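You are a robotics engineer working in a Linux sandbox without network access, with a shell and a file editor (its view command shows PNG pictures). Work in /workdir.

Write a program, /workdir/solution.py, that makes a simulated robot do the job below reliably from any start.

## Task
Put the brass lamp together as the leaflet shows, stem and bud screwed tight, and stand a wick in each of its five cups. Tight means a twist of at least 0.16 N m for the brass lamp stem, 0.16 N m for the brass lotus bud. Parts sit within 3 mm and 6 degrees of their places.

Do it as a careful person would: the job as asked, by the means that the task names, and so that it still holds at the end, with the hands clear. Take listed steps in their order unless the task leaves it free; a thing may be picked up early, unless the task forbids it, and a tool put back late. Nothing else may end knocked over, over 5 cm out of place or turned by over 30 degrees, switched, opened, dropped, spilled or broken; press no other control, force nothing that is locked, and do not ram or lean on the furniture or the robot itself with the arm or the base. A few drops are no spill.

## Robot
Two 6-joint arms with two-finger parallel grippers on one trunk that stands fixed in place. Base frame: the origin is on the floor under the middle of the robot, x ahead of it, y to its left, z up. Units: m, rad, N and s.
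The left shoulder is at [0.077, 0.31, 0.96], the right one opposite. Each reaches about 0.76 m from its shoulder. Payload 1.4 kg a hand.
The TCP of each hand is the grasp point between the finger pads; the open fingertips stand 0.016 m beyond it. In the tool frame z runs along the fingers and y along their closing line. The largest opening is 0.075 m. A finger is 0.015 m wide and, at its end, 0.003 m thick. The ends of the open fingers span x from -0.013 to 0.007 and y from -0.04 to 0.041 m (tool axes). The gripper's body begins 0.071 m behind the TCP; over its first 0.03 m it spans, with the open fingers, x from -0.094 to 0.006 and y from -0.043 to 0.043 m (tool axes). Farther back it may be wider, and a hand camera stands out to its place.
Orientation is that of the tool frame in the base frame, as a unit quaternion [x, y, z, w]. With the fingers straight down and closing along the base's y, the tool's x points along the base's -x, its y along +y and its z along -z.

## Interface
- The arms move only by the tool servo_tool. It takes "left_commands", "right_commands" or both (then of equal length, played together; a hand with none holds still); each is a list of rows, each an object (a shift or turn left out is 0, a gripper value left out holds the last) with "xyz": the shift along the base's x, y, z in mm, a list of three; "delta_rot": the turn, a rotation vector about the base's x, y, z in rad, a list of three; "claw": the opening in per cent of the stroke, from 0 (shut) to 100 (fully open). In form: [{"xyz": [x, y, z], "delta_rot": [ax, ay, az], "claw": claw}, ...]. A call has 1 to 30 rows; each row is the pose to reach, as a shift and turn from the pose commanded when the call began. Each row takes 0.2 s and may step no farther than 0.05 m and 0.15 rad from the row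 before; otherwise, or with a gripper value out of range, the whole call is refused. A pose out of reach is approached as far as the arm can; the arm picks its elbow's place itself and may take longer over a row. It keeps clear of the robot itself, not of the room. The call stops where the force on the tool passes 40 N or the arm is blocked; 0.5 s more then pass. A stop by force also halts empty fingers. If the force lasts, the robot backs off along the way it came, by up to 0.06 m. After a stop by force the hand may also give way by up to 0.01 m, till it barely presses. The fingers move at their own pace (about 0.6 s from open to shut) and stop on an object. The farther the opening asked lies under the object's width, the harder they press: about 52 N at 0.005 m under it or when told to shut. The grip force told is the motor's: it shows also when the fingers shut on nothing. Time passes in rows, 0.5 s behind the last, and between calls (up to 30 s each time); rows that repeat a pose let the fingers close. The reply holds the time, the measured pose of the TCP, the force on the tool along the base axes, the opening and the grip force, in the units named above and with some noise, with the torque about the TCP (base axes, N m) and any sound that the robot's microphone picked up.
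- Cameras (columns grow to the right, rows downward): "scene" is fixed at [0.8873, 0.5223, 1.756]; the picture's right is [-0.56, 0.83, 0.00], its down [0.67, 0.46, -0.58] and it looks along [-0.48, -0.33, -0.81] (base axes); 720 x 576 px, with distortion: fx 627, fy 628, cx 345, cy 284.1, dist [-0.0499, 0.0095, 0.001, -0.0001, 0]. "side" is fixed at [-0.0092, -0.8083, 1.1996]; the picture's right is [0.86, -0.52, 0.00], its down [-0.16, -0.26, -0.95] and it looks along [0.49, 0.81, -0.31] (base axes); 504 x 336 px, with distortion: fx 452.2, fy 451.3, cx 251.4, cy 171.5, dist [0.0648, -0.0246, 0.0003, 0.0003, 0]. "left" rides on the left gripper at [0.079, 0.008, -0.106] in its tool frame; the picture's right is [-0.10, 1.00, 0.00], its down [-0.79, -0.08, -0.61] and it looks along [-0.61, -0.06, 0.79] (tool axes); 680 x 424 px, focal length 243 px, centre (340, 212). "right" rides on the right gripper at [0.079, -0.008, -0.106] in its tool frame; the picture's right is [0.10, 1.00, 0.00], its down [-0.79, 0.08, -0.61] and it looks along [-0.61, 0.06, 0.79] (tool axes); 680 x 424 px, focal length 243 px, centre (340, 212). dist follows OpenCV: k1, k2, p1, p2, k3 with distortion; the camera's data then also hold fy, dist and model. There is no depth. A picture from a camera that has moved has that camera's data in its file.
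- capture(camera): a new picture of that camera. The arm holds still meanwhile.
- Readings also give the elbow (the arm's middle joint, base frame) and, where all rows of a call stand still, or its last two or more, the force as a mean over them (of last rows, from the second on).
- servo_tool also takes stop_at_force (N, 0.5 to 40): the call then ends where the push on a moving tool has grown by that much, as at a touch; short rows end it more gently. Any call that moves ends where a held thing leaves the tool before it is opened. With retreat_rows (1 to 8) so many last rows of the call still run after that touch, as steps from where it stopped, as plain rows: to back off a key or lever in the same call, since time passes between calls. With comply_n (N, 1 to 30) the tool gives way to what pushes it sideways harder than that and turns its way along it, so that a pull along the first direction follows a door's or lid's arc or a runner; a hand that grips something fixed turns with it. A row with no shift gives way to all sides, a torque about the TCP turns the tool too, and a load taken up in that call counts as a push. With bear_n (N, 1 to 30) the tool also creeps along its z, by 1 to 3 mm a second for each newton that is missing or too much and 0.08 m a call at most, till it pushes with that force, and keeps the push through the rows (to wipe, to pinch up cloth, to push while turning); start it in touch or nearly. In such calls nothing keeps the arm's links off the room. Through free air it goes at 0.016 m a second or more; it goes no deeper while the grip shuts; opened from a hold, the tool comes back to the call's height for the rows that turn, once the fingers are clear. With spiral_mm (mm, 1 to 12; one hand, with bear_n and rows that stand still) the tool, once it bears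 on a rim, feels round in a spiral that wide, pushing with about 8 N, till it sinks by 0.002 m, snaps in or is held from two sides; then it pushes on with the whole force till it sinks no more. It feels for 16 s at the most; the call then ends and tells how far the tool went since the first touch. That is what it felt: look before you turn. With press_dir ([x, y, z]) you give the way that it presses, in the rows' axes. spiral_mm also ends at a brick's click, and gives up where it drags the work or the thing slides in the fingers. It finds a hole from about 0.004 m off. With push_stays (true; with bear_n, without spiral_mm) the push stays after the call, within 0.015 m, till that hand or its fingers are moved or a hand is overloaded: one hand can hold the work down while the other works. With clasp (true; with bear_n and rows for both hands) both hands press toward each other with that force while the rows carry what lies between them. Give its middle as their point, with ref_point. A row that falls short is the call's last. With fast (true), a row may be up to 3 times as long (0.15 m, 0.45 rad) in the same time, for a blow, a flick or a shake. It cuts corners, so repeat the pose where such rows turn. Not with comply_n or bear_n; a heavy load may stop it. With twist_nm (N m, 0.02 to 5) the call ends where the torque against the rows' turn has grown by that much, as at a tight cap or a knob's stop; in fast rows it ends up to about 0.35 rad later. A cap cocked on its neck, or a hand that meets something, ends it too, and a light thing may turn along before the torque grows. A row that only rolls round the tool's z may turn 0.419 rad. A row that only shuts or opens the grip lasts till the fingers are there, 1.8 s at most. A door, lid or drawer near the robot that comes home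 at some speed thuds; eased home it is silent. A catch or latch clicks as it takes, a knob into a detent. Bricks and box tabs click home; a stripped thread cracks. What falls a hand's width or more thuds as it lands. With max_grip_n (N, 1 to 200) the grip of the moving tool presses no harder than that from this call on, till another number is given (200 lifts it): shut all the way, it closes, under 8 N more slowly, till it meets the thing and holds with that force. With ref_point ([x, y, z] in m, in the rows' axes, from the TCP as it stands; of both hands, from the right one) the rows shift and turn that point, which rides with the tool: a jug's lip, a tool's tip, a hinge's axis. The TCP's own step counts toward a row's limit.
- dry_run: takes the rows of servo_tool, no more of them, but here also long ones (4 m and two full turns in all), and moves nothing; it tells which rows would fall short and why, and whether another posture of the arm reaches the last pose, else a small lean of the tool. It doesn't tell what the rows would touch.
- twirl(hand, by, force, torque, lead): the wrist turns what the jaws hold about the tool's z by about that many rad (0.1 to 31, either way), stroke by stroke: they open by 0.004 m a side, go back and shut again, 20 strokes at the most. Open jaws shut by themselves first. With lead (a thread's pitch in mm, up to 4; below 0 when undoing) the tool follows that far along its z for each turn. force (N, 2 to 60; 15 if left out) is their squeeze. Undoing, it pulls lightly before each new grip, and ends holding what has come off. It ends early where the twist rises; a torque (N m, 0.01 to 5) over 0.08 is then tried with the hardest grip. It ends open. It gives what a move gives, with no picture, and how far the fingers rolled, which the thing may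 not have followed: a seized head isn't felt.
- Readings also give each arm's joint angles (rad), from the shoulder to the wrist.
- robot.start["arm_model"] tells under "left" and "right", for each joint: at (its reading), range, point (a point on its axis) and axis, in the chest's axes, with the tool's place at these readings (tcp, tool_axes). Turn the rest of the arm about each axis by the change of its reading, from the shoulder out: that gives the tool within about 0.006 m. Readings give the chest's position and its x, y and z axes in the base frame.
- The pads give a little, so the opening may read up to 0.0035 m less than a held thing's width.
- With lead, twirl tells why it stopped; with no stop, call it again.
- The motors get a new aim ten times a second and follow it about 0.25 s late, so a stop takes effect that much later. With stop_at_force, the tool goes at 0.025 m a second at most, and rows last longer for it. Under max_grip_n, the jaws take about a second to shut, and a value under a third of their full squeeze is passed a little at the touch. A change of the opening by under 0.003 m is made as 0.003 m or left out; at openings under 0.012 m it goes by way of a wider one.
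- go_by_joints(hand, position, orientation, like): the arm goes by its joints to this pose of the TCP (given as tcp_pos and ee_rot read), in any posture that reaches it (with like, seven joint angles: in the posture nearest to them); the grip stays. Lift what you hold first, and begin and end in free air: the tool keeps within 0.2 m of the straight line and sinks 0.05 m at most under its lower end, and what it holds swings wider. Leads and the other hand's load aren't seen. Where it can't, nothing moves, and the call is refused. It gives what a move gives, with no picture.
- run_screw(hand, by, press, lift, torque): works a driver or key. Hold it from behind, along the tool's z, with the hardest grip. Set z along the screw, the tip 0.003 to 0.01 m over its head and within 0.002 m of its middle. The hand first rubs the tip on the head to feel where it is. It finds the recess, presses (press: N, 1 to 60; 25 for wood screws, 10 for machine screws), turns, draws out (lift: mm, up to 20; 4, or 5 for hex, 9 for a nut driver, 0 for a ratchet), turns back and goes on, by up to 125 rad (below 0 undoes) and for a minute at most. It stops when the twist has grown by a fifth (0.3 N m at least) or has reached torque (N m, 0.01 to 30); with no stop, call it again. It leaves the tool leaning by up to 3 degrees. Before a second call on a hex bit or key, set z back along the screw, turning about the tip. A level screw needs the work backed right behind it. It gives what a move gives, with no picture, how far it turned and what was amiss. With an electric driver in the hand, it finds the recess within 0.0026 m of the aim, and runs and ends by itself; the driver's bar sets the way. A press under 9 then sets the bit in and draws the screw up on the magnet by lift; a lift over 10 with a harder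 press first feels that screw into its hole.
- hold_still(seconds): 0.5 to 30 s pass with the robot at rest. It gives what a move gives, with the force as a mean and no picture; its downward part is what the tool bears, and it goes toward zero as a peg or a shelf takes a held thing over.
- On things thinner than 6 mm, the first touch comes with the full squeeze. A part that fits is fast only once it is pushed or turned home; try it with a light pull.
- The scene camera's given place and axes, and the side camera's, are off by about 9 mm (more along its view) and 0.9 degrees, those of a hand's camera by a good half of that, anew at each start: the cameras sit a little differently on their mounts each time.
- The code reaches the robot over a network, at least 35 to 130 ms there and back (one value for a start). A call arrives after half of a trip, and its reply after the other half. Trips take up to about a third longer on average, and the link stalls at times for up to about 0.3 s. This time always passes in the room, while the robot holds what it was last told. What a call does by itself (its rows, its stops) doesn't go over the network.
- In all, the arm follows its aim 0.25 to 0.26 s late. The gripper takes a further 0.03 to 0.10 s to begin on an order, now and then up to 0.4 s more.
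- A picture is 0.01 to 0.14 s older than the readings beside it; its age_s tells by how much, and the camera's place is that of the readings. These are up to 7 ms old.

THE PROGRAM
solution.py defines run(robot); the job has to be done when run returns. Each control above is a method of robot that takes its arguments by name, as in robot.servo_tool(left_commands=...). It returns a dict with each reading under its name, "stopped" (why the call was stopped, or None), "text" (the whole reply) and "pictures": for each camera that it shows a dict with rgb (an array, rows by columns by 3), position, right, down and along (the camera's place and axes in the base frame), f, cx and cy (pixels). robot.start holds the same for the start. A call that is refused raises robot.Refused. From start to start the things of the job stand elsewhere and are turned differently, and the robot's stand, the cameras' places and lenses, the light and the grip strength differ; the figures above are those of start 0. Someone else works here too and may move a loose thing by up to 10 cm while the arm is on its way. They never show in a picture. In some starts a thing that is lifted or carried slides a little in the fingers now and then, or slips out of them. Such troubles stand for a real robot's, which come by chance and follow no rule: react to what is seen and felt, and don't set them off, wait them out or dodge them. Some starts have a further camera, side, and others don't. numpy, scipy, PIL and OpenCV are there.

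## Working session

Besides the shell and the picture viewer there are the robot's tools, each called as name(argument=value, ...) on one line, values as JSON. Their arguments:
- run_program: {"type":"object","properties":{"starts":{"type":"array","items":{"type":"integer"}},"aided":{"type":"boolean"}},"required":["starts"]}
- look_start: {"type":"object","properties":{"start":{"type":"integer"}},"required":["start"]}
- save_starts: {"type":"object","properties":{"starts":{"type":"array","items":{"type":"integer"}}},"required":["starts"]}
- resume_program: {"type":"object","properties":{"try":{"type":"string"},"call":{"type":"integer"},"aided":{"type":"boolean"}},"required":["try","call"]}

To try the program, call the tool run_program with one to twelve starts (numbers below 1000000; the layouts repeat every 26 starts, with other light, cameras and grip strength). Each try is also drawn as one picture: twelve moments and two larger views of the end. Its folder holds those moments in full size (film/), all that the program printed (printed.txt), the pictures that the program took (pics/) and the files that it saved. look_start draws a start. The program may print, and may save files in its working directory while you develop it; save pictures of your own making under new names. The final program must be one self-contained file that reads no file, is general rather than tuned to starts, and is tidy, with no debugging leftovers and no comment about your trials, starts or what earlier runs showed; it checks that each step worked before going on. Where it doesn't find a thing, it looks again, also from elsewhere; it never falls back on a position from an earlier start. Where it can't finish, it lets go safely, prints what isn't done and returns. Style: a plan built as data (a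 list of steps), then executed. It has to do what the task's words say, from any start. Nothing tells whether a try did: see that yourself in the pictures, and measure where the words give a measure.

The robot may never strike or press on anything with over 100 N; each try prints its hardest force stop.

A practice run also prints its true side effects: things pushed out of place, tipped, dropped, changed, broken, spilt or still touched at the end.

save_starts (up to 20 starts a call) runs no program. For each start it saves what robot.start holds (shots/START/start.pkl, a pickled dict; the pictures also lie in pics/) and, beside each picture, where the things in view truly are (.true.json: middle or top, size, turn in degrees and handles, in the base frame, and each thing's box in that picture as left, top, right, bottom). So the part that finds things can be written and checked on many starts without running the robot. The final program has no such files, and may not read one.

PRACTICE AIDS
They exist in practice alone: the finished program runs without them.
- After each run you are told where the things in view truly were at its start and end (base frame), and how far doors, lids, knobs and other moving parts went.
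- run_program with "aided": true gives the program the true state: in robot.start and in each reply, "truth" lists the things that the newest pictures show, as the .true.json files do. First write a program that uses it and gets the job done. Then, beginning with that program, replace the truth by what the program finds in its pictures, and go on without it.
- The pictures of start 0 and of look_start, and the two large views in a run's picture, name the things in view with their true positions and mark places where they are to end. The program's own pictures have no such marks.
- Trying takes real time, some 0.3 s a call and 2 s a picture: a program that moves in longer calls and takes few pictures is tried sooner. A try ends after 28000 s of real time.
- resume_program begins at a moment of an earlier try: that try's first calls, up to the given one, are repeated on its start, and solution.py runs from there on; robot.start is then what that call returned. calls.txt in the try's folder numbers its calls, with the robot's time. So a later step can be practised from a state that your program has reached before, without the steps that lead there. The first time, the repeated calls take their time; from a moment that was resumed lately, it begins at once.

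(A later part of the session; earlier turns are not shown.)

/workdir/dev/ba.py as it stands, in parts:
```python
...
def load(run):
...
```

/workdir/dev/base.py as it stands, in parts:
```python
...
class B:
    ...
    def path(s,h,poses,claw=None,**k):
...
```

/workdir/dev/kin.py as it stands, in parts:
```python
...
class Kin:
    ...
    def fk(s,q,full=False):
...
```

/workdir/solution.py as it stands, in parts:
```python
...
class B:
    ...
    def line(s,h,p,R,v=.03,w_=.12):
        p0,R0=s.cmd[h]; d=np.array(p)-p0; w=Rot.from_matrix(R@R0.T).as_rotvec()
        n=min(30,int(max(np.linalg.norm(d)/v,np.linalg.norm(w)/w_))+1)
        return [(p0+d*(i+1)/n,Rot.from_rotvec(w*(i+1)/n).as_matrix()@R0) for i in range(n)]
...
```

View /workdir/v/a.png

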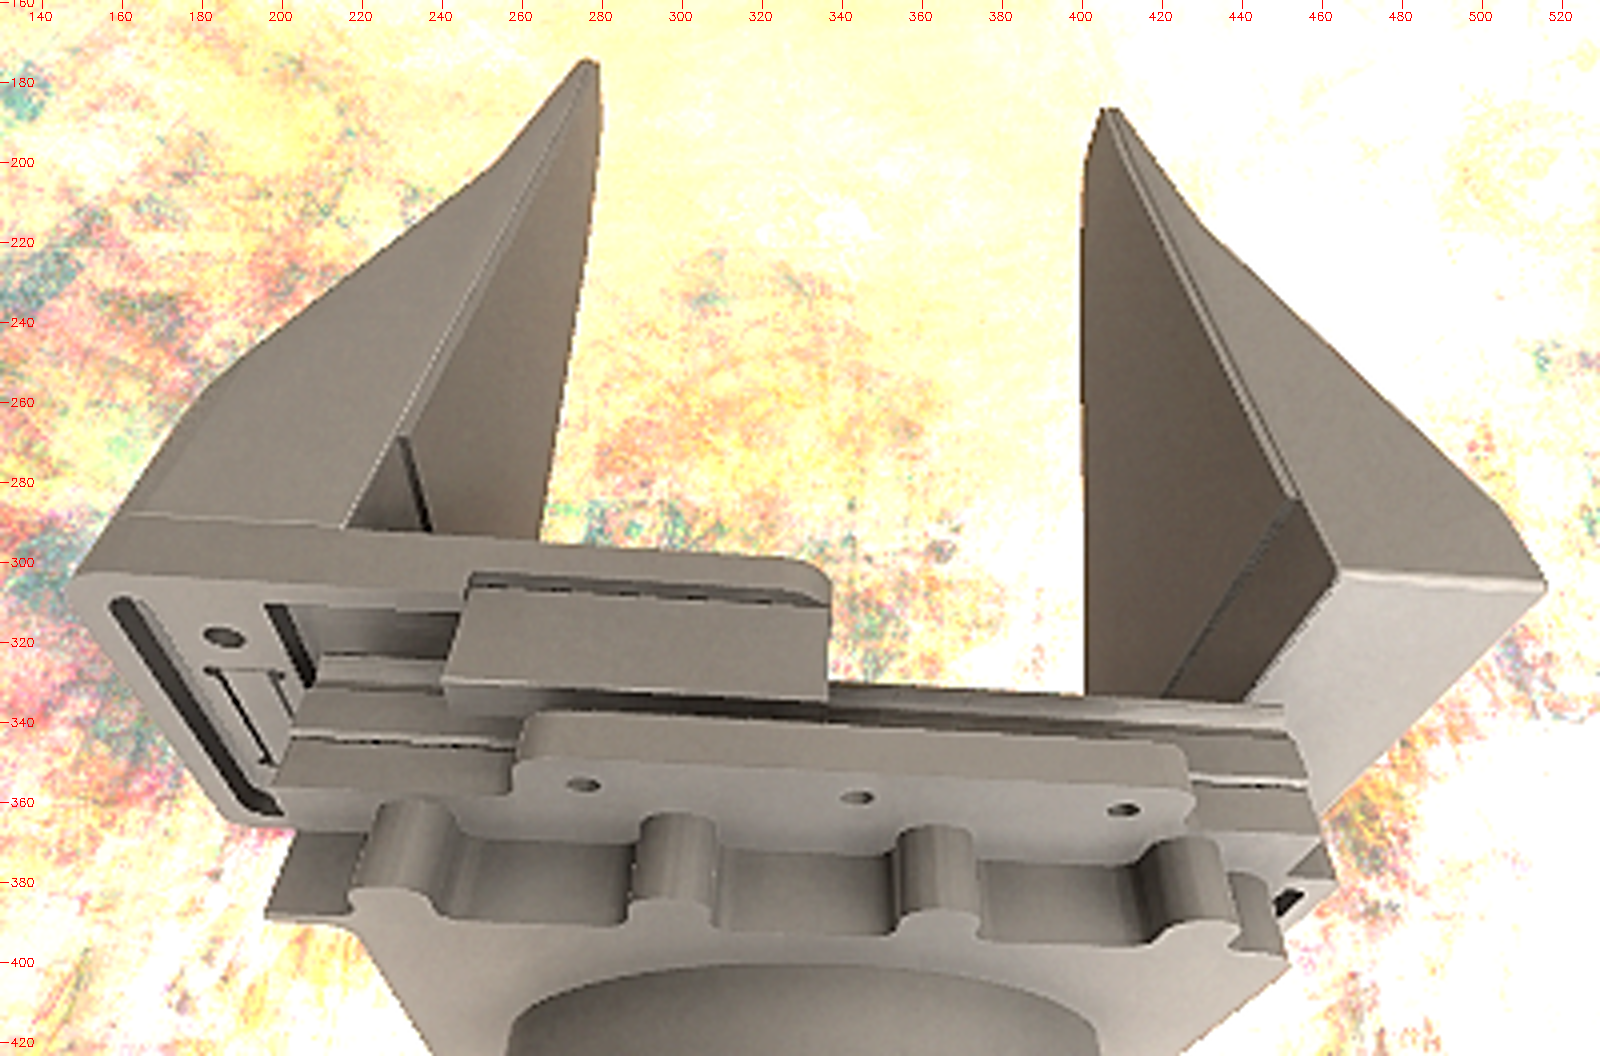

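```bash
cd /workdir; python3 - <<'E'
import sys;sys.path.insert(0,'dev')
from ba import *
np.set_printoptions(precision=4,suppress=True)
for s in (0,4,15,7):
  d=pickle.load(open(f'shots/{s}/start.pkl','rb'))
  for h in('left','right'):
    m=d['arm_model'][h];Rt=np.array(m['tool_axes']).T;p=d['pictures'][h]
    Rc=Rot.from_matrix(Rt.T@np.array([p['right'],p['down'],p['along']]).T)
    print(s,h,Rt.T@(p['position']-np.array(d[h+'_tcp_pos'])),Rc.as_euler('ZYX',degrees=True),Rc.as_quat())
x,C,R,X=pickle.load(open('dev/pba_004_start4.pkl','rb'))
d=pickle.load(open(f'shots/4/start.pkl','rb'));h='right'
m=d['arm_model'][h];Rt=np.array(m['tool_axes']).T;p=d['pictures'][h]
c=Rt.T@(p['position']-np.array(d[h+'_tcp_pos']))+x[30:33];Rc=Rot.from_rotvec(x[33:36]).as_matrix()@Rt.T@np.array([p['right'],p['down'],p['along']]).T
np.set_printoptions(precision=1)
def bp(X,Y,y):
    u=X/4+130-.5;v=Y/4+160-.5
    r=Rc@[(u-339.5)/243.1,(v-211.5)/243.1,1];return (c+r*(y-c[1])/r[1])*1000
for P in[(588,62),(598,66),(602,110),(590,240),(542,538),(404,434),(345,526),(500,250)]: print(P,bp(*P,-.0375))
for P in[(1108,110),(1101,110),(1085,160),(1081,240),(1085,692),(1292,497),(1338,572),(1240,700),(1165,695),(1200,310)]: print(P,bp(*P,.0375))
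E
```

```text
0 left [ 0.0797  0.0068 -0.1067] [ 95.6024  -0.0122 -37.7334] [-0.2171 -0.2396  0.701   0.6356]
0 right [ 0.08   -0.008  -0.1067] [ 84.4164  -0.0072 -37.7319] [-0.2395 -0.2173  0.6357  0.7009]
4 left [ 0.0799  0.0085 -0.1064] [ 95.547    0.0163 -37.7277] [-0.2174 -0.2393  0.7008  0.6359]
4 right [ 0.0795 -0.0074 -0.1068] [ 84.3743   0.0041 -37.7361] [-0.2396 -0.2171  0.6355  0.7011]
15 left [ 0.0792  0.0072 -0.1065] [ 95.5727  -0.0165 -37.7564] [-0.2173 -0.2397  0.7008  0.6358]
15 right [ 0.0796 -0.0082 -0.1066] [ 84.3727  -0.023  -37.757 ] [-0.2396 -0.2174  0.6354  0.7011]
7 left [ 0.0804  0.0074 -0.1066] [ 95.611    0.0031 -37.75  ] [-0.2173 -0.2397  0.701   0.6355]
7 right [ 0.0802 -0.0078 -0.1067] [ 84.423    0.0192 -37.7271] [-0.2396 -0.2171  0.6358  0.7009]
(588, 62) [  7.6 -37.5  11.4]
(598, 66) [  3.6 -37.5  17.3]
(602, 110) [ -4.7 -37.5  18.1]
(590, 240) [-19.8 -37.5   4.6]
(542, 538) [-41.  -37.5 -33.5]
(404, 434) [ 13.1 -37.5 -59.1]
(345, 526) [ 15.8 -37.5 -69.5]
(500, 250) [ 10.  -37.5 -32.4]
(1108, 110) [ 7.9 37.5 10. ]
(1101, 110) [ 6.2 37.5 12.7]
(1085, 160) [-3.1 37.5 12.9]
(1081, 240) [-12.1  37.5   4.4]
(1085, 692) [-49.2  37.5 -46.7]
(1292, 497) [ 12.3  37.5 -59.1]
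(1338, 572) [ 14.1  37.5 -67.3]
(1240, 700) [ -7.8  37.5 -67. ]
(1165, 695) [-23.9  37.5 -59. ]
(1200, 310) [ 10.2  37.5 -33.9]
```

```bash
cd /workdir; python3 - <<'E'
import sys;sys.path.insert(0,'dev')
from ba import *
np.set_printoptions(precision=5,suppress=True)
for h in('left','right'):
  out=[]
  for s in range(26):
    d=pickle.load(open(f'shots/{s}/start.pkl','rb'))
    k=Kin(d['arm_model'][h]);p,R,P,A=k.fk(np.array([0,0,np.pi/2,np.pi/2,np.pi/2,0]),True)
    out.append(np.r_[P.ravel(),p,A.ravel(),R.ravel()])
  o=np.array(out);print(h,o.mean(0).reshape(-1,3),o.std(0).max())
E
```

```text
left [[ 0.06     0.3      0.9191 ]
 [ 0.08     0.29997  0.96   ]
 [ 0.08001  0.29997  1.224  ]
 [ 0.325    0.29998  1.28401]
 [ 0.3645   0.3      1.21   ]
 [ 0.32499  0.30001  1.17471]
 [ 0.281    0.3      1.0437 ]
 [ 0.       0.      -1.     ]
 [-0.00002  1.       0.     ]
 [-0.00002  1.       0.     ]
 [-0.00002  1.       0.     ]
 [ 1.       0.00001 -0.00001]
 [ 0.00002  0.00001  1.     ]
 [-1.      -0.      -0.00001]
 [-0.       1.      -0.00001]
 [ 0.00001 -0.00001 -1.     ]] 0.00010835565115947279
right [[ 0.06    -0.3      0.9191 ]
 [ 0.07998 -0.29998  0.96   ]
 [ 0.07999 -0.29996  1.224  ]
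 [ 0.32499 -0.29998  1.28401]
 [ 0.3645  -0.30001  1.21001]
 [ 0.32501 -0.3      1.1747 ]
 [ 0.28101 -0.3      1.0437 ]
 [ 0.       0.       1.     ]
 [-0.       1.       0.     ]
 [-0.       1.       0.     ]
 [-0.       1.       0.     ]
 [-1.       0.      -0.00001]
 [ 0.00002 -0.00001 -1.     ]
 [-1.      -0.       0.00001]
 [-0.       1.      -0.00001]
 [-0.00001 -0.00001 -1.     ]] 7.318179232518921e-05
```

```bash
mkdir -p /workdir/dev/src; cd /workdir/dev/src; cat > 00_head.py <<'E'
"""Assemble the five-wick brass lamp: foot, dish, stem, ring, bud and five wicks.

The arms' readings are some millimetres and degrees off, so each hand first calibrates
itself against the counter with its own camera.  Parts are then found by fitting their
outlines in pictures, looked at again before each grip and in the hand before each
placing, and every step is checked.  Poses are 4x4 matrices in the base frame; units are
m, rad and N.
"""
from dataclasses import dataclass, field

import cv2
import numpy as np
from scipy import linalg, ndimage
from scipy.spatial.transform import Rotation

MM, DEG = 1e-3, np.pi / 180
UP = np.array([0.0, 0.0, 1.0])
TABLE, MAT, BOARD = 0.750, 0.756, 0.764  # heights of the counter, the mat and the parts board


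class Trouble(Exception):
    """Something did not work out; the step may be tried afresh."""


def note(*words):
    """Hook for tracing."""


# ---------------------------------------------------------------- geometry

def turn(axis, angle):
    """Pose(s) turned about the x, y or z axis."""
    angle = np.asarray(angle, float)
    i, j = {"x": (1, 2), "y": (2, 0), "z": (0, 1)}[axis]
    pose = np.broadcast_to(np.eye(4), angle.shape + (4, 4)).copy()
    pose[..., i, i] = pose[..., j, j] = np.cos(angle)
    pose[..., j, i], pose[..., i, j] = np.sin(angle), -np.sin(angle)
    return pose


def shift(x=0.0, y=0.0, z=0.0):
    """Pose(s) shifted along the axes."""
    offset = np.stack(np.broadcast_arrays(x, y, z), -1)
    pose = np.broadcast_to(np.eye(4), offset.shape[:-1] + (4, 4)).copy()
    pose[..., :3, 3] = offset
    return pose


def make_pose(position, rotation):
    pose = np.eye(4)
    pose[:3, :3], pose[:3, 3] = rotation, position
    return pose


def inverse(pose):
    return np.linalg.inv(pose)


def transform(pose, points):
    return points @ np.swapaxes(pose[..., :3, :3], -1, -2) + (pose[..., None, :3, 3] if pose.ndim > 2 else pose[:3, 3])


def nudged(pose, twist):
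    """The pose shifted by twist[:3] and turned about its own origin by twist[3:]."""
    return make_pose(pose[:3, 3] + twist[:3], Rotation.from_rotvec(twist[3:]).as_matrix() @ pose[:3, :3])


def twist_between(start, end):
    return np.r_[end[:3, 3] - start[:3, 3], Rotation.from_matrix(end[:3, :3] @ start[:3, :3].T).as_rotvec()]


def straight(start, end, step=25 * MM, turn_step=0.1):
    """Poses along the straight line from start (left out) to end."""
    twist = twist_between(start, end)
    count = int(max(norm(twist[:3]) / step, norm(twist[3:]) / turn_step)) + 1
    return np.array([nudged(start, twist * (i + 1) / count) for i in range(count)])


def norm(vectors):
    return np.linalg.norm(vectors, axis=-1)


def unit(vectors):
    return vectors / np.maximum(norm(vectors), 1e-12)[..., None]


def cross_matrix(vectors):
    return np.cross(np.eye(3), vectors[..., None, :])


def along(position, axis):
    """A pose at this position whose z runs along the axis."""
    axis = unit(np.asarray(axis, float))
    return shift(*position) @ turn("z", np.arctan2(axis[1], axis[0])) @ turn("y", np.arccos(np.clip(axis[2], -1, 1)))


FINGERS_DOWN = turn("y", np.pi)


def tool_pose(x, y, z, yaw=0.0, pitch=0.0, roll=0.0):
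    """Fingers down, leaning by pitch toward the heading yaw, rolled about their own line."""
    return shift(x, y, z) @ turn("z", yaw) @ turn("y", -np.asarray(pitch)) @ FINGERS_DOWN @ turn("z", roll)
E
cat > 10_arm.py <<'E'


# ---------------------------------------------------------------- arms

SHOULDER, UPPER_ARM, FOREARM, WRIST = 0.02, 0.264, (0.245, 0.06), 0.074
TCP_OFFSET = np.array([0.044, 0.0, 0.1663])
ELBOW_BEND = np.arctan2(*FOREARM)
JOINT_ZERO = np.array([0, 0, 1, 1, 1, 0]) * np.pi / 2
JOINT_AXES = [2, 1, 1, 1, 0, 2]
LINK_MASSES = np.array([0.0, 1.2, 1.0, 0.45, 0.4, 0.7])
SAG = np.array([0.0, 0.04, 0.04, 0.33, 0.5, 0.0]) * DEG  # give of each joint per N m
PLAY = np.array([0.15, 0.02, 0.03, 0.03, 0.04, 0.03]) * DEG  # half the backlash
FRICTION_LAG = np.array([4.5, 10.5, 8.0, 8.0, 6.0, 6.0]) * 1e-3  # how far a joint trails its aim
MAX_OPENING = 0.075


class Arm:
    """One arm: its kinematics, its calibration, and moves given in true poses."""

    def __init__(self, robot, name):
        self.robot, self.name = robot, name
        self.side = 1 if name == "left" else -1
        self.base = np.array([0.06, 0.3 * self.side, 0.96])
        self.signs = np.array([-self.side, 1, 1, 1, self.side, -self.side])
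        model = robot.start["arm_model"][name]
        limits = (np.delete(model["range"], 2, 0) - JOINT_ZERO[:, None]) * self.signs[:, None]
        self.low, self.high = limits.min(1), limits.max(1)
        self.low[2] = 0.15 - ELBOW_BEND
        self.offset, self.play, self.motors = np.zeros(6), np.zeros(6), None
        self.take_reading(robot.start)
        self.aim = self.motors.copy()
        camera = robot.start["pictures"][name]
        axes = Rotation.from_matrix(np.array([camera["right"], camera["down"], camera["along"]]).T)
        self.mount = inverse(self.forward(self.motors)) @ make_pose(camera["position"], axes.as_matrix())

    def frames(self, joints):
        """The frames of the six links and of the tool."""
        a = np.moveaxis(joints, -1, 0)
        links = [shift(*self.base) @ turn("z", a[0]), shift(SHOULDER) @ turn("y", a[1]),
                 shift(z=UPPER_ARM) @ turn("y", a[2]), shift(FOREARM[0], 0, FOREARM[1]) @ turn("y", a[3]),
                 shift(z=-WRIST) @ turn("x", a[4]), FINGERS_DOWN @ turn("z", a[5]), shift(*TCP_OFFSET)]
        for i in range(1, 7):
            links[i] = links[i - 1] @ links[i]
        return links

    def forward(self, joints):
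        return self.frames(joints)[-1]

    def backward(self, poses):
        """Joint angles for tool poses, and how far they stay inside their limits (below 0: out of reach)."""
        wrist = poses[..., :3, 3] - poses[..., :3, :3] @ TCP_OFFSET - self.base
        heading = np.arctan2(wrist[..., 1], wrist[..., 0])
        rest = turn("z", -heading) @ poses
        pitch = np.arctan2(-rest[..., 0, 2], -rest[..., 2, 2])
        out = norm(wrist[..., :2]) - SHOULDER + WRIST * np.sin(pitch)
        rise = wrist[..., 2] + WRIST * np.cos(pitch)
        forearm = np.hypot(*FOREARM)
        cosine = (out ** 2 + rise ** 2 - UPPER_ARM ** 2 - forearm ** 2) / (2 * UPPER_ARM * forearm)
        bend = np.arccos(np.clip(cosine, -1, 1))
        shoulder = np.arctan2(out, rise) - np.arctan2(forearm * np.sin(bend), UPPER_ARM + forearm * np.cos(bend))
        elbow = bend - ELBOW_BEND
        joints = np.stack([heading, shoulder, elbow, pitch - shoulder - elbow,
                           np.arcsin(np.clip(rest[..., 1, 2], -1, 1)),
                           np.arctan2(rest[..., 1, 0], rest[..., 1, 1])], -1)
        slack = np.minimum(joints - self.offset - self.low, self.high - joints + self.offset).min(-1)
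        return joints, slack

    def jacobian(self, joints, point=None):
        """Shift of a point on the hand (the TCP if none is given) and turn of the hand, per joint."""
        frames = self.frames(joints)
        point = frames[-1][:3, 3] if point is None else point
        axes = np.array([frame[:3, k] for frame, k in zip(frames, JOINT_AXES)])
        pivots = np.array([frame[:3, 3] for frame in frames[:6]])
        return np.vstack([np.cross(axes, point - pivots).T, axes.T])

    def sag(self, joints):
        frames = self.frames(joints)
        pivots = np.array([frame[:3, 3] for frame in frames[:6]])
        centres = [pivots[0], pivots[1:3].mean(0), pivots[2:4].mean(0), pivots[4], pivots[4] + 0.035 * frames[5][:3, 2],
                   transform(frames[6], np.array([-0.04, 0, -0.09]))]
        weights = -9.8 * LINK_MASSES[:, None] * UP
        return SAG * [np.cross(centres[j:] - pivots[j], weights[j:]).sum(0) @ frames[j][:3, JOINT_AXES[j]]
                      for j in range(6)]

    def take_reading(self, reply):
        motors = (np.delete(reply[self.name + "_joint angles"], 2) - JOINT_ZERO) * self.signs
        slope = self.jacobian(motors)[:3]
        miss = reply[self.name + "_tcp_pos"] - self.forward(motors)[:3, 3]
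        motors += slope.T @ np.linalg.solve(slope @ slope.T + 0.01 * np.eye(3), miss)
        if self.motors is not None:
            self.pass_through(motors)
        self.motors = motors
        self.width = reply[self.name + "_grip_width"]
        self.force = np.array(reply[self.name + "_ft_force"])
        self.moment = np.array(reply[self.name + "_moment"])

    def pass_through(self, motors):
        """Follow the backlash while the motors go to these angles."""
        self.play = np.clip(self.play - (motors - self.motors), -PLAY, PLAY)
        self.motors = motors

    @property
    def joints(self):
        return self.motors + self.offset + self.sag(self.motors) + self.play

    @property
    def pose(self):
        return self.forward(self.joints)

    def send(self, aims, opening=None, **options):
        """Play joint aims as servo rows; gives the reason if the call was stopped."""
        for first in range(0, len(aims), 30):
            batch = np.array(aims[first:first + 30])
            start = self.forward(self.aim)
            rows = []
            for pose in self.forward(batch):
                twist = twist_between(start, pose)
                rows.append({"xyz": (twist[:3] / MM).tolist(), "delta_rot": twist[3:].tolist()})
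                if opening is not None:
                    rows[-1]["claw"] = float(np.clip(100 * opening / MAX_OPENING, 0, 100))
            reply = self.robot.servo_tool(**{self.name + "_commands": rows}, **options)
            for aim in batch[:-1]:
                if not reply["stopped"]:
                    self.pass_through(np.clip(self.motors, aim - FRICTION_LAG, aim + FRICTION_LAG))
            self.aim = batch[-1]
            self.take_reading(reply)
            self.reply = reply
            if reply["stopped"]:
                self.aim = self.motors.copy()
                return reply["stopped"]
        return None

    def aims_for(self, path):
        """Motor aims that take the links through these true joint angles in spite of friction and play."""
        aims, before = [], self.joints
        for joints in path:
            way = np.clip((joints - before) / 1.5e-3, -1, 1)
            aims.append(joints - self.offset - self.sag(joints) + way * (FRICTION_LAG + PLAY) - (1 - abs(way)) * self.play)
            before = joints
        return aims

    def follow(self, poses, opening=None, **options):
        path, slack = self.backward(np.asarray(poses))
        if slack.min() < -0.02:
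            raise Trouble("a pose is out of reach")
        aims = self.aims_for(path)
        return self.send(aims + aims[-1:], opening, **options)

    def settle(self, pose, tolerance=0.6 * MM, tries=6):
        """Creep onto the pose, joint by joint, till the TCP is within the tolerance."""
        goal, _ = self.backward(pose)
        pushed = np.zeros(6)
        for _ in range(tries):
            miss = twist_between(self.pose, pose)
            if norm(miss[:3]) < tolerance and norm(miss[3:]) < 12 * tolerance:
                break
            error = goal - self.joints
            way = np.sign(error) * (abs(error) > 0.9e-3)
            fresh = self.motors + way * (abs(error) + PLAY + 0.8 * FRICTION_LAG) + abs(way) * self.play
            self.send([np.where(way * pushed > 0, self.aim + error, fresh)] * 2)
            pushed = way

    def look(self):
        rgb = self.robot.capture(camera=self.name)["pictures"][self.name]
        return View(self, rgb)
E
cat > 20_view.py <<'E'


# ---------------------------------------------------------------- pictures and calibration

class View:
    """A hand camera's picture together with the state of the arm that took it."""

    def __init__(self, arm, picture):
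        self.arm, self.rgb, self.width = arm, np.asarray(picture["rgb"]), arm.width
        self.lens = np.array([[picture["f"], 0, picture["cx"] - 0.5], [0, picture["f"], picture["cy"] - 0.5], [0, 0, 1]])
        self.reading = arm.joints - arm.offset
        self.tweak = np.zeros(6)

    @property
    def joints(self):
        return self.reading + self.arm.offset + self.tweak

    @property
    def tool(self):
        return self.arm.forward(self.joints)

    @property
    def camera(self):
        return self.tool @ self.arm.mount

    def project(self, points):
        """Pixels and depths of points in the base frame."""
        local = transform(inverse(self.camera), points) @ self.lens.T
        return local[..., :2] / np.maximum(local[..., 2:], 0.005), local[..., 2]
E
cd /workdir; cat > dev/build.py <<'E'
import sys,glob,base64,pickle,zlib
# build.py [harness.py] [state.pkl]  -> solution.py
src=''.join(open(f).read() for f in sorted(glob.glob('/workdir/dev/src/*.py')))
open('/workdir/dev/lamp.py','w').write(src)
if len(sys.argv)>1 and sys.argv[1]!='lib':
    src+='\n'+open('/workdir/dev/harness.py').read()
    if len(sys.argv)>2: src+='\nSTATE=%r\n'%base64.b85encode(zlib.compress(open(sys.argv[2],'rb').read())).decode()
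    src+='\n'+open(sys.argv[1]).read()
if len(sys.argv)<2 or sys.argv[1]!='lib': open('/workdir/solution.py','w').write(src)
E
cat > dev/harness.py <<'E'
import pickle,base64,zlib,traceback,time as _time
np.set_printoptions(precision=4,suppress=True,linewidth=220)
_OUT=open('out.txt','w'); _VIEWS=[]; _CALLS=[]
def note(*w):
    print('[%d]'%len(_CALLS),*w,file=_OUT); _OUT.flush()
_vi=View.__init__
def _vinit(s,arm,pic):
    _vi(s,arm,pic); s.id=len(_VIEWS)
    _VIEWS.append(dict(hand=arm.name,pic={k:pic[k] for k in('f','cx','cy')},png=cv2.imencode('.png',np.asarray(pic['rgb']))[1],reading=s.reading.copy(),width=s.width,offset=arm.offset.copy(),mount=arm.mount.copy(),call=len(_CALLS)))
View.__init__=_vinit
class Spy:
    def __init__(s,r): s.r=r; s.start=r.start; s.Refused=r.Refused; s.truth=r.start.get('truth')
    def __getattr__(s,n):
        def f(**k):
            o=getattr(s.r,n)(**k)
            if o.get('truth'): s.truth=o['truth']
            _CALLS.append((n,k,{a:b for a,b in o.items() if a!='pictures'}))
            return o
        return f
def dump(robot):
    pickle.dump(dict(views=_VIEWS,calls=_CALLS,start={k:v for k,v in robot.start.items() if k!='pictures'},cams={h:{k:v for k,v in p.items() if k!='rgb'} for h,p in robot.start.get('pictures',{}).items()}),open('log.pkl','wb'))
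def guarded(fn):
    def run(robot):
        r=Spy(robot)
        try: fn(r)
        except BaseException: note(traceback.format_exc()); raise
        finally: dump(r)
    return run
E
python3 dev/build.py lib; python3 - <<'E'
import sys,pickle,types;sys.path.insert(0,'dev')
from lamp import *
np.set_printoptions(precision=4,suppress=True)
d=pickle.load(open('shots/4/start.pkl','rb'));r=types.SimpleNamespace(start=d)
for h in('left','right'):
    a=Arm(r,h);print(a.forward(a.motors)[:3,3],d[h+'_tcp_pos'],a.mount[:3,3],a.low,a.high,np.degrees(a.sag(a.motors)))
    q=np.array([.3,.2,.1,-.5,.4,.7]);print(a.backward(a.forward(q)))
L=pickle.load(open('runs/004_start4/log.pkl','rb'))
for n,k,o in L[3:100:20]:
    if 'time' in o:
        for h in('left','right'):
            a=Arm(r,h);a.take_reading(o);T=a.forward(a.motors);print((T[:3,3]-o[h+'_tcp_pos'])*1000,Rotation.from_matrix(T[:3,:3]@Rotation.from_quat(o[h+'_ee_rot']).as_matrix().T).as_rotvec())
E
```

```text
[0.2585 0.0868 1.0144] [0.2585, 0.0868, 1.0144] [ 0.0798  0.0086 -0.1065] [-3.0194 -1.5359 -1.1806 -3.1067 -1.5359 -2.0595] [ 2.5831  2.0595  1.4835 -0.0349  1.5359  2.0595] [ 0.      0.2639  0.2003 -0.0026  0.0111  0.    ]
(array([ 0.3,  0.2,  0.1, -0.5,  0.4,  0.7]), np.float64(0.46509367320510453))
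[ 0.2389 -0.4889  0.9746] [0.2389, -0.4889, 0.9746] [ 0.0794 -0.0074 -0.1068] [-2.5831 -1.5359 -1.1806 -3.1067 -1.5359 -2.0595] [ 3.0194  2.0595  1.4835 -0.0349  1.5359  2.0595] [ 0.      0.2247  0.2024 -0.0019  0.0098  0.    ]
(array([ 0.3,  0.2,  0.1, -0.5,  0.4,  0.7]), np.float64(0.46509367320510453))
```

```bash
cd /workdir; cat > dev/x_survey.py <<'E'
SURVEY = {  # x, y, z, heading, lean, roll
    "right": [(0.33, -0.47, 0.97, -0.5, 0.35, 0.0), (0.37, -0.45, 0.88, 0.2, 0.25, 0.0), (0.28, -0.30, 1.04, 0.0, 0.6, 0.0),
              (0.40, -0.30, 0.96, 0.0, 0.1, 1.2), (0.51, -0.27, 0.97, -0.2, 0.45, 0.0), (0.43, -0.15, 1.0, 1.1, 0.5, 0.0),
              (0.27, -0.15, 0.95, 0.3, 0.05, 0.0), (0.38, -0.08, 0.96, 0.6, 0.15, -1.1), (0.42, 0.0, 1.0, 0.0, 0.55, 0.0),
              (0.35, 0.06, 0.97, 0.8, 0.3, 0.0)],
    "left": [(0.27, 0.28, 1.06, -0.1, 0.6, 0.0), (0.42, 0.2, 1.06, -0.2, 0.5, 0.0), (0.30, 0.10, 0.96, -0.6, 0.1, 0.0),
             (0.38, 0.06, 0.96, -0.6, 0.15, 1.1), (0.45, 0.05, 1.0, 0.1, 0.5, 0.0), (0.38, -0.03, 0.98, -1.3, 0.45, 0.0),
             (0.33, -0.04, 0.95, -0.8, 0.15, -0.9)]}
def main(robot):
    arms={h:Arm(robot,h) for h in('left','right')}
    park=lambda a:a.follow(straight(a.pose,tool_pose(.22,.36*a.side,1.0,0,.1),.04,.13))
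    park(arms['right'])
    for h in('left','right'):
        a=arms[h]
        for s in SURVEY[h]:
            T=tool_pose(*s);a.follow(straight(a.pose,T,.04,.12));a.look()
            note(h,twist_between(a.pose,T)*1000)
        park(a)
run=guarded(main)
E
python3 dev/build.py dev/x_survey.py; python3 - <<'E'
import sys,pickle,types;sys.path.insert(0,'dev')
from lamp import *
np.set_printoptions(precision=3,suppress=True)
exec(open('dev/x_survey.py').read().split('def main')[0])
d=pickle.load(open('shots/4/start.pkl','rb'));r=types.SimpleNamespace(start=d)
for h in('left','right'):
    a=Arm(r,h)
    for s in SURVEY[h]: print(h,*a.backward(tool_pose(*s)))
L=pickle.load(open('runs/004_start4/log.pkl','rb'))
for n,k,o in L[4:100:30]+L[5:100:30]:
    if 'time' in o:
        for h in('left','right'):
            a=Arm(r,h);a.take_reading(o);T=a.forward(a.motors);print((T[:3,3]-o[h+'_tcp_pos'])*1000,Rotation.from_matrix(T[:3,:3]@Rotation.from_quat(o[h+'_ee_rot']).as_matrix().T).as_rotvec())
E
```

```text
left [-0.093 -0.56   0.395 -0.435 -0.004  0.006] 0.3998400447705317
left [-0.28   0.133 -0.176 -0.456  0.038 -0.07 ] 0.421248386024051
left [-0.687  0.23   0.064 -0.394  0.009 -0.087] 0.3585941705725128
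left [-0.743  0.452 -0.225 -0.376  0.021  0.959] 0.34129121384679295
left [-0.629  0.544 -0.501 -0.429  0.325 -0.665] 0.3940818337856944
left [-0.764  0.525 -0.399 -0.52  -0.224  0.491] 0.4848332578091106
left [-0.82   0.611 -0.432 -0.329  0.003 -0.92 ] 0.29388452853966107
right [-0.565  0.023  0.269 -0.641  0.022 -0.061] 0.6065068783166004
right [-0.448  0.287  0.313 -0.8    0.15  -0.633] 0.7653855754006096
right [ 0.    -0.555  0.477 -0.523  0.     0.   ] 0.4878264212498412
right [-0.12   0.24   0.063 -0.402  0.012  1.08 ] 0.36707610388556067
right [ 0.087  0.456 -0.252 -0.638 -0.123  0.26 ] 0.6032392645977641
right [ 0.312  0.273 -0.12  -0.521  0.347 -0.723] 0.4861416476294875
right [ 0.582  0.069  0.295 -0.412 -0.014  0.282] 0.3771556807333474
right [ 0.704  0.397 -0.145 -0.401 -0.016 -0.997] 0.36585109016632
right [ 0.768  0.531 -0.47  -0.477 -0.372  0.689] 0.44177925083099967
right [ 0.894  0.678 -0.625 -0.352 -0.028  0.09 ] 0.3166338979468246
[-0.014  0.04   0.014] [-0.001  0.    -0.001]
[ 0.006 -0.034 -0.001] [ 0.     0.    -0.001]
[-0.015  0.001  0.047] [ 0.     0.001 -0.   ]
[ 0.052 -0.004 -0.018] [-0.001  0.001 -0.   ]
[-0.004 -0.007 -0.01 ] [-0.    -0.001 -0.001]
[ 0.015 -0.052 -0.007] [ 0.001 -0.     0.002]
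[-0.005  0.015  0.019] [ 0.001  0.001 -0.003]
[-0.012 -0.076 -0.046] [ 0.001 -0.001 -0.   ]
```

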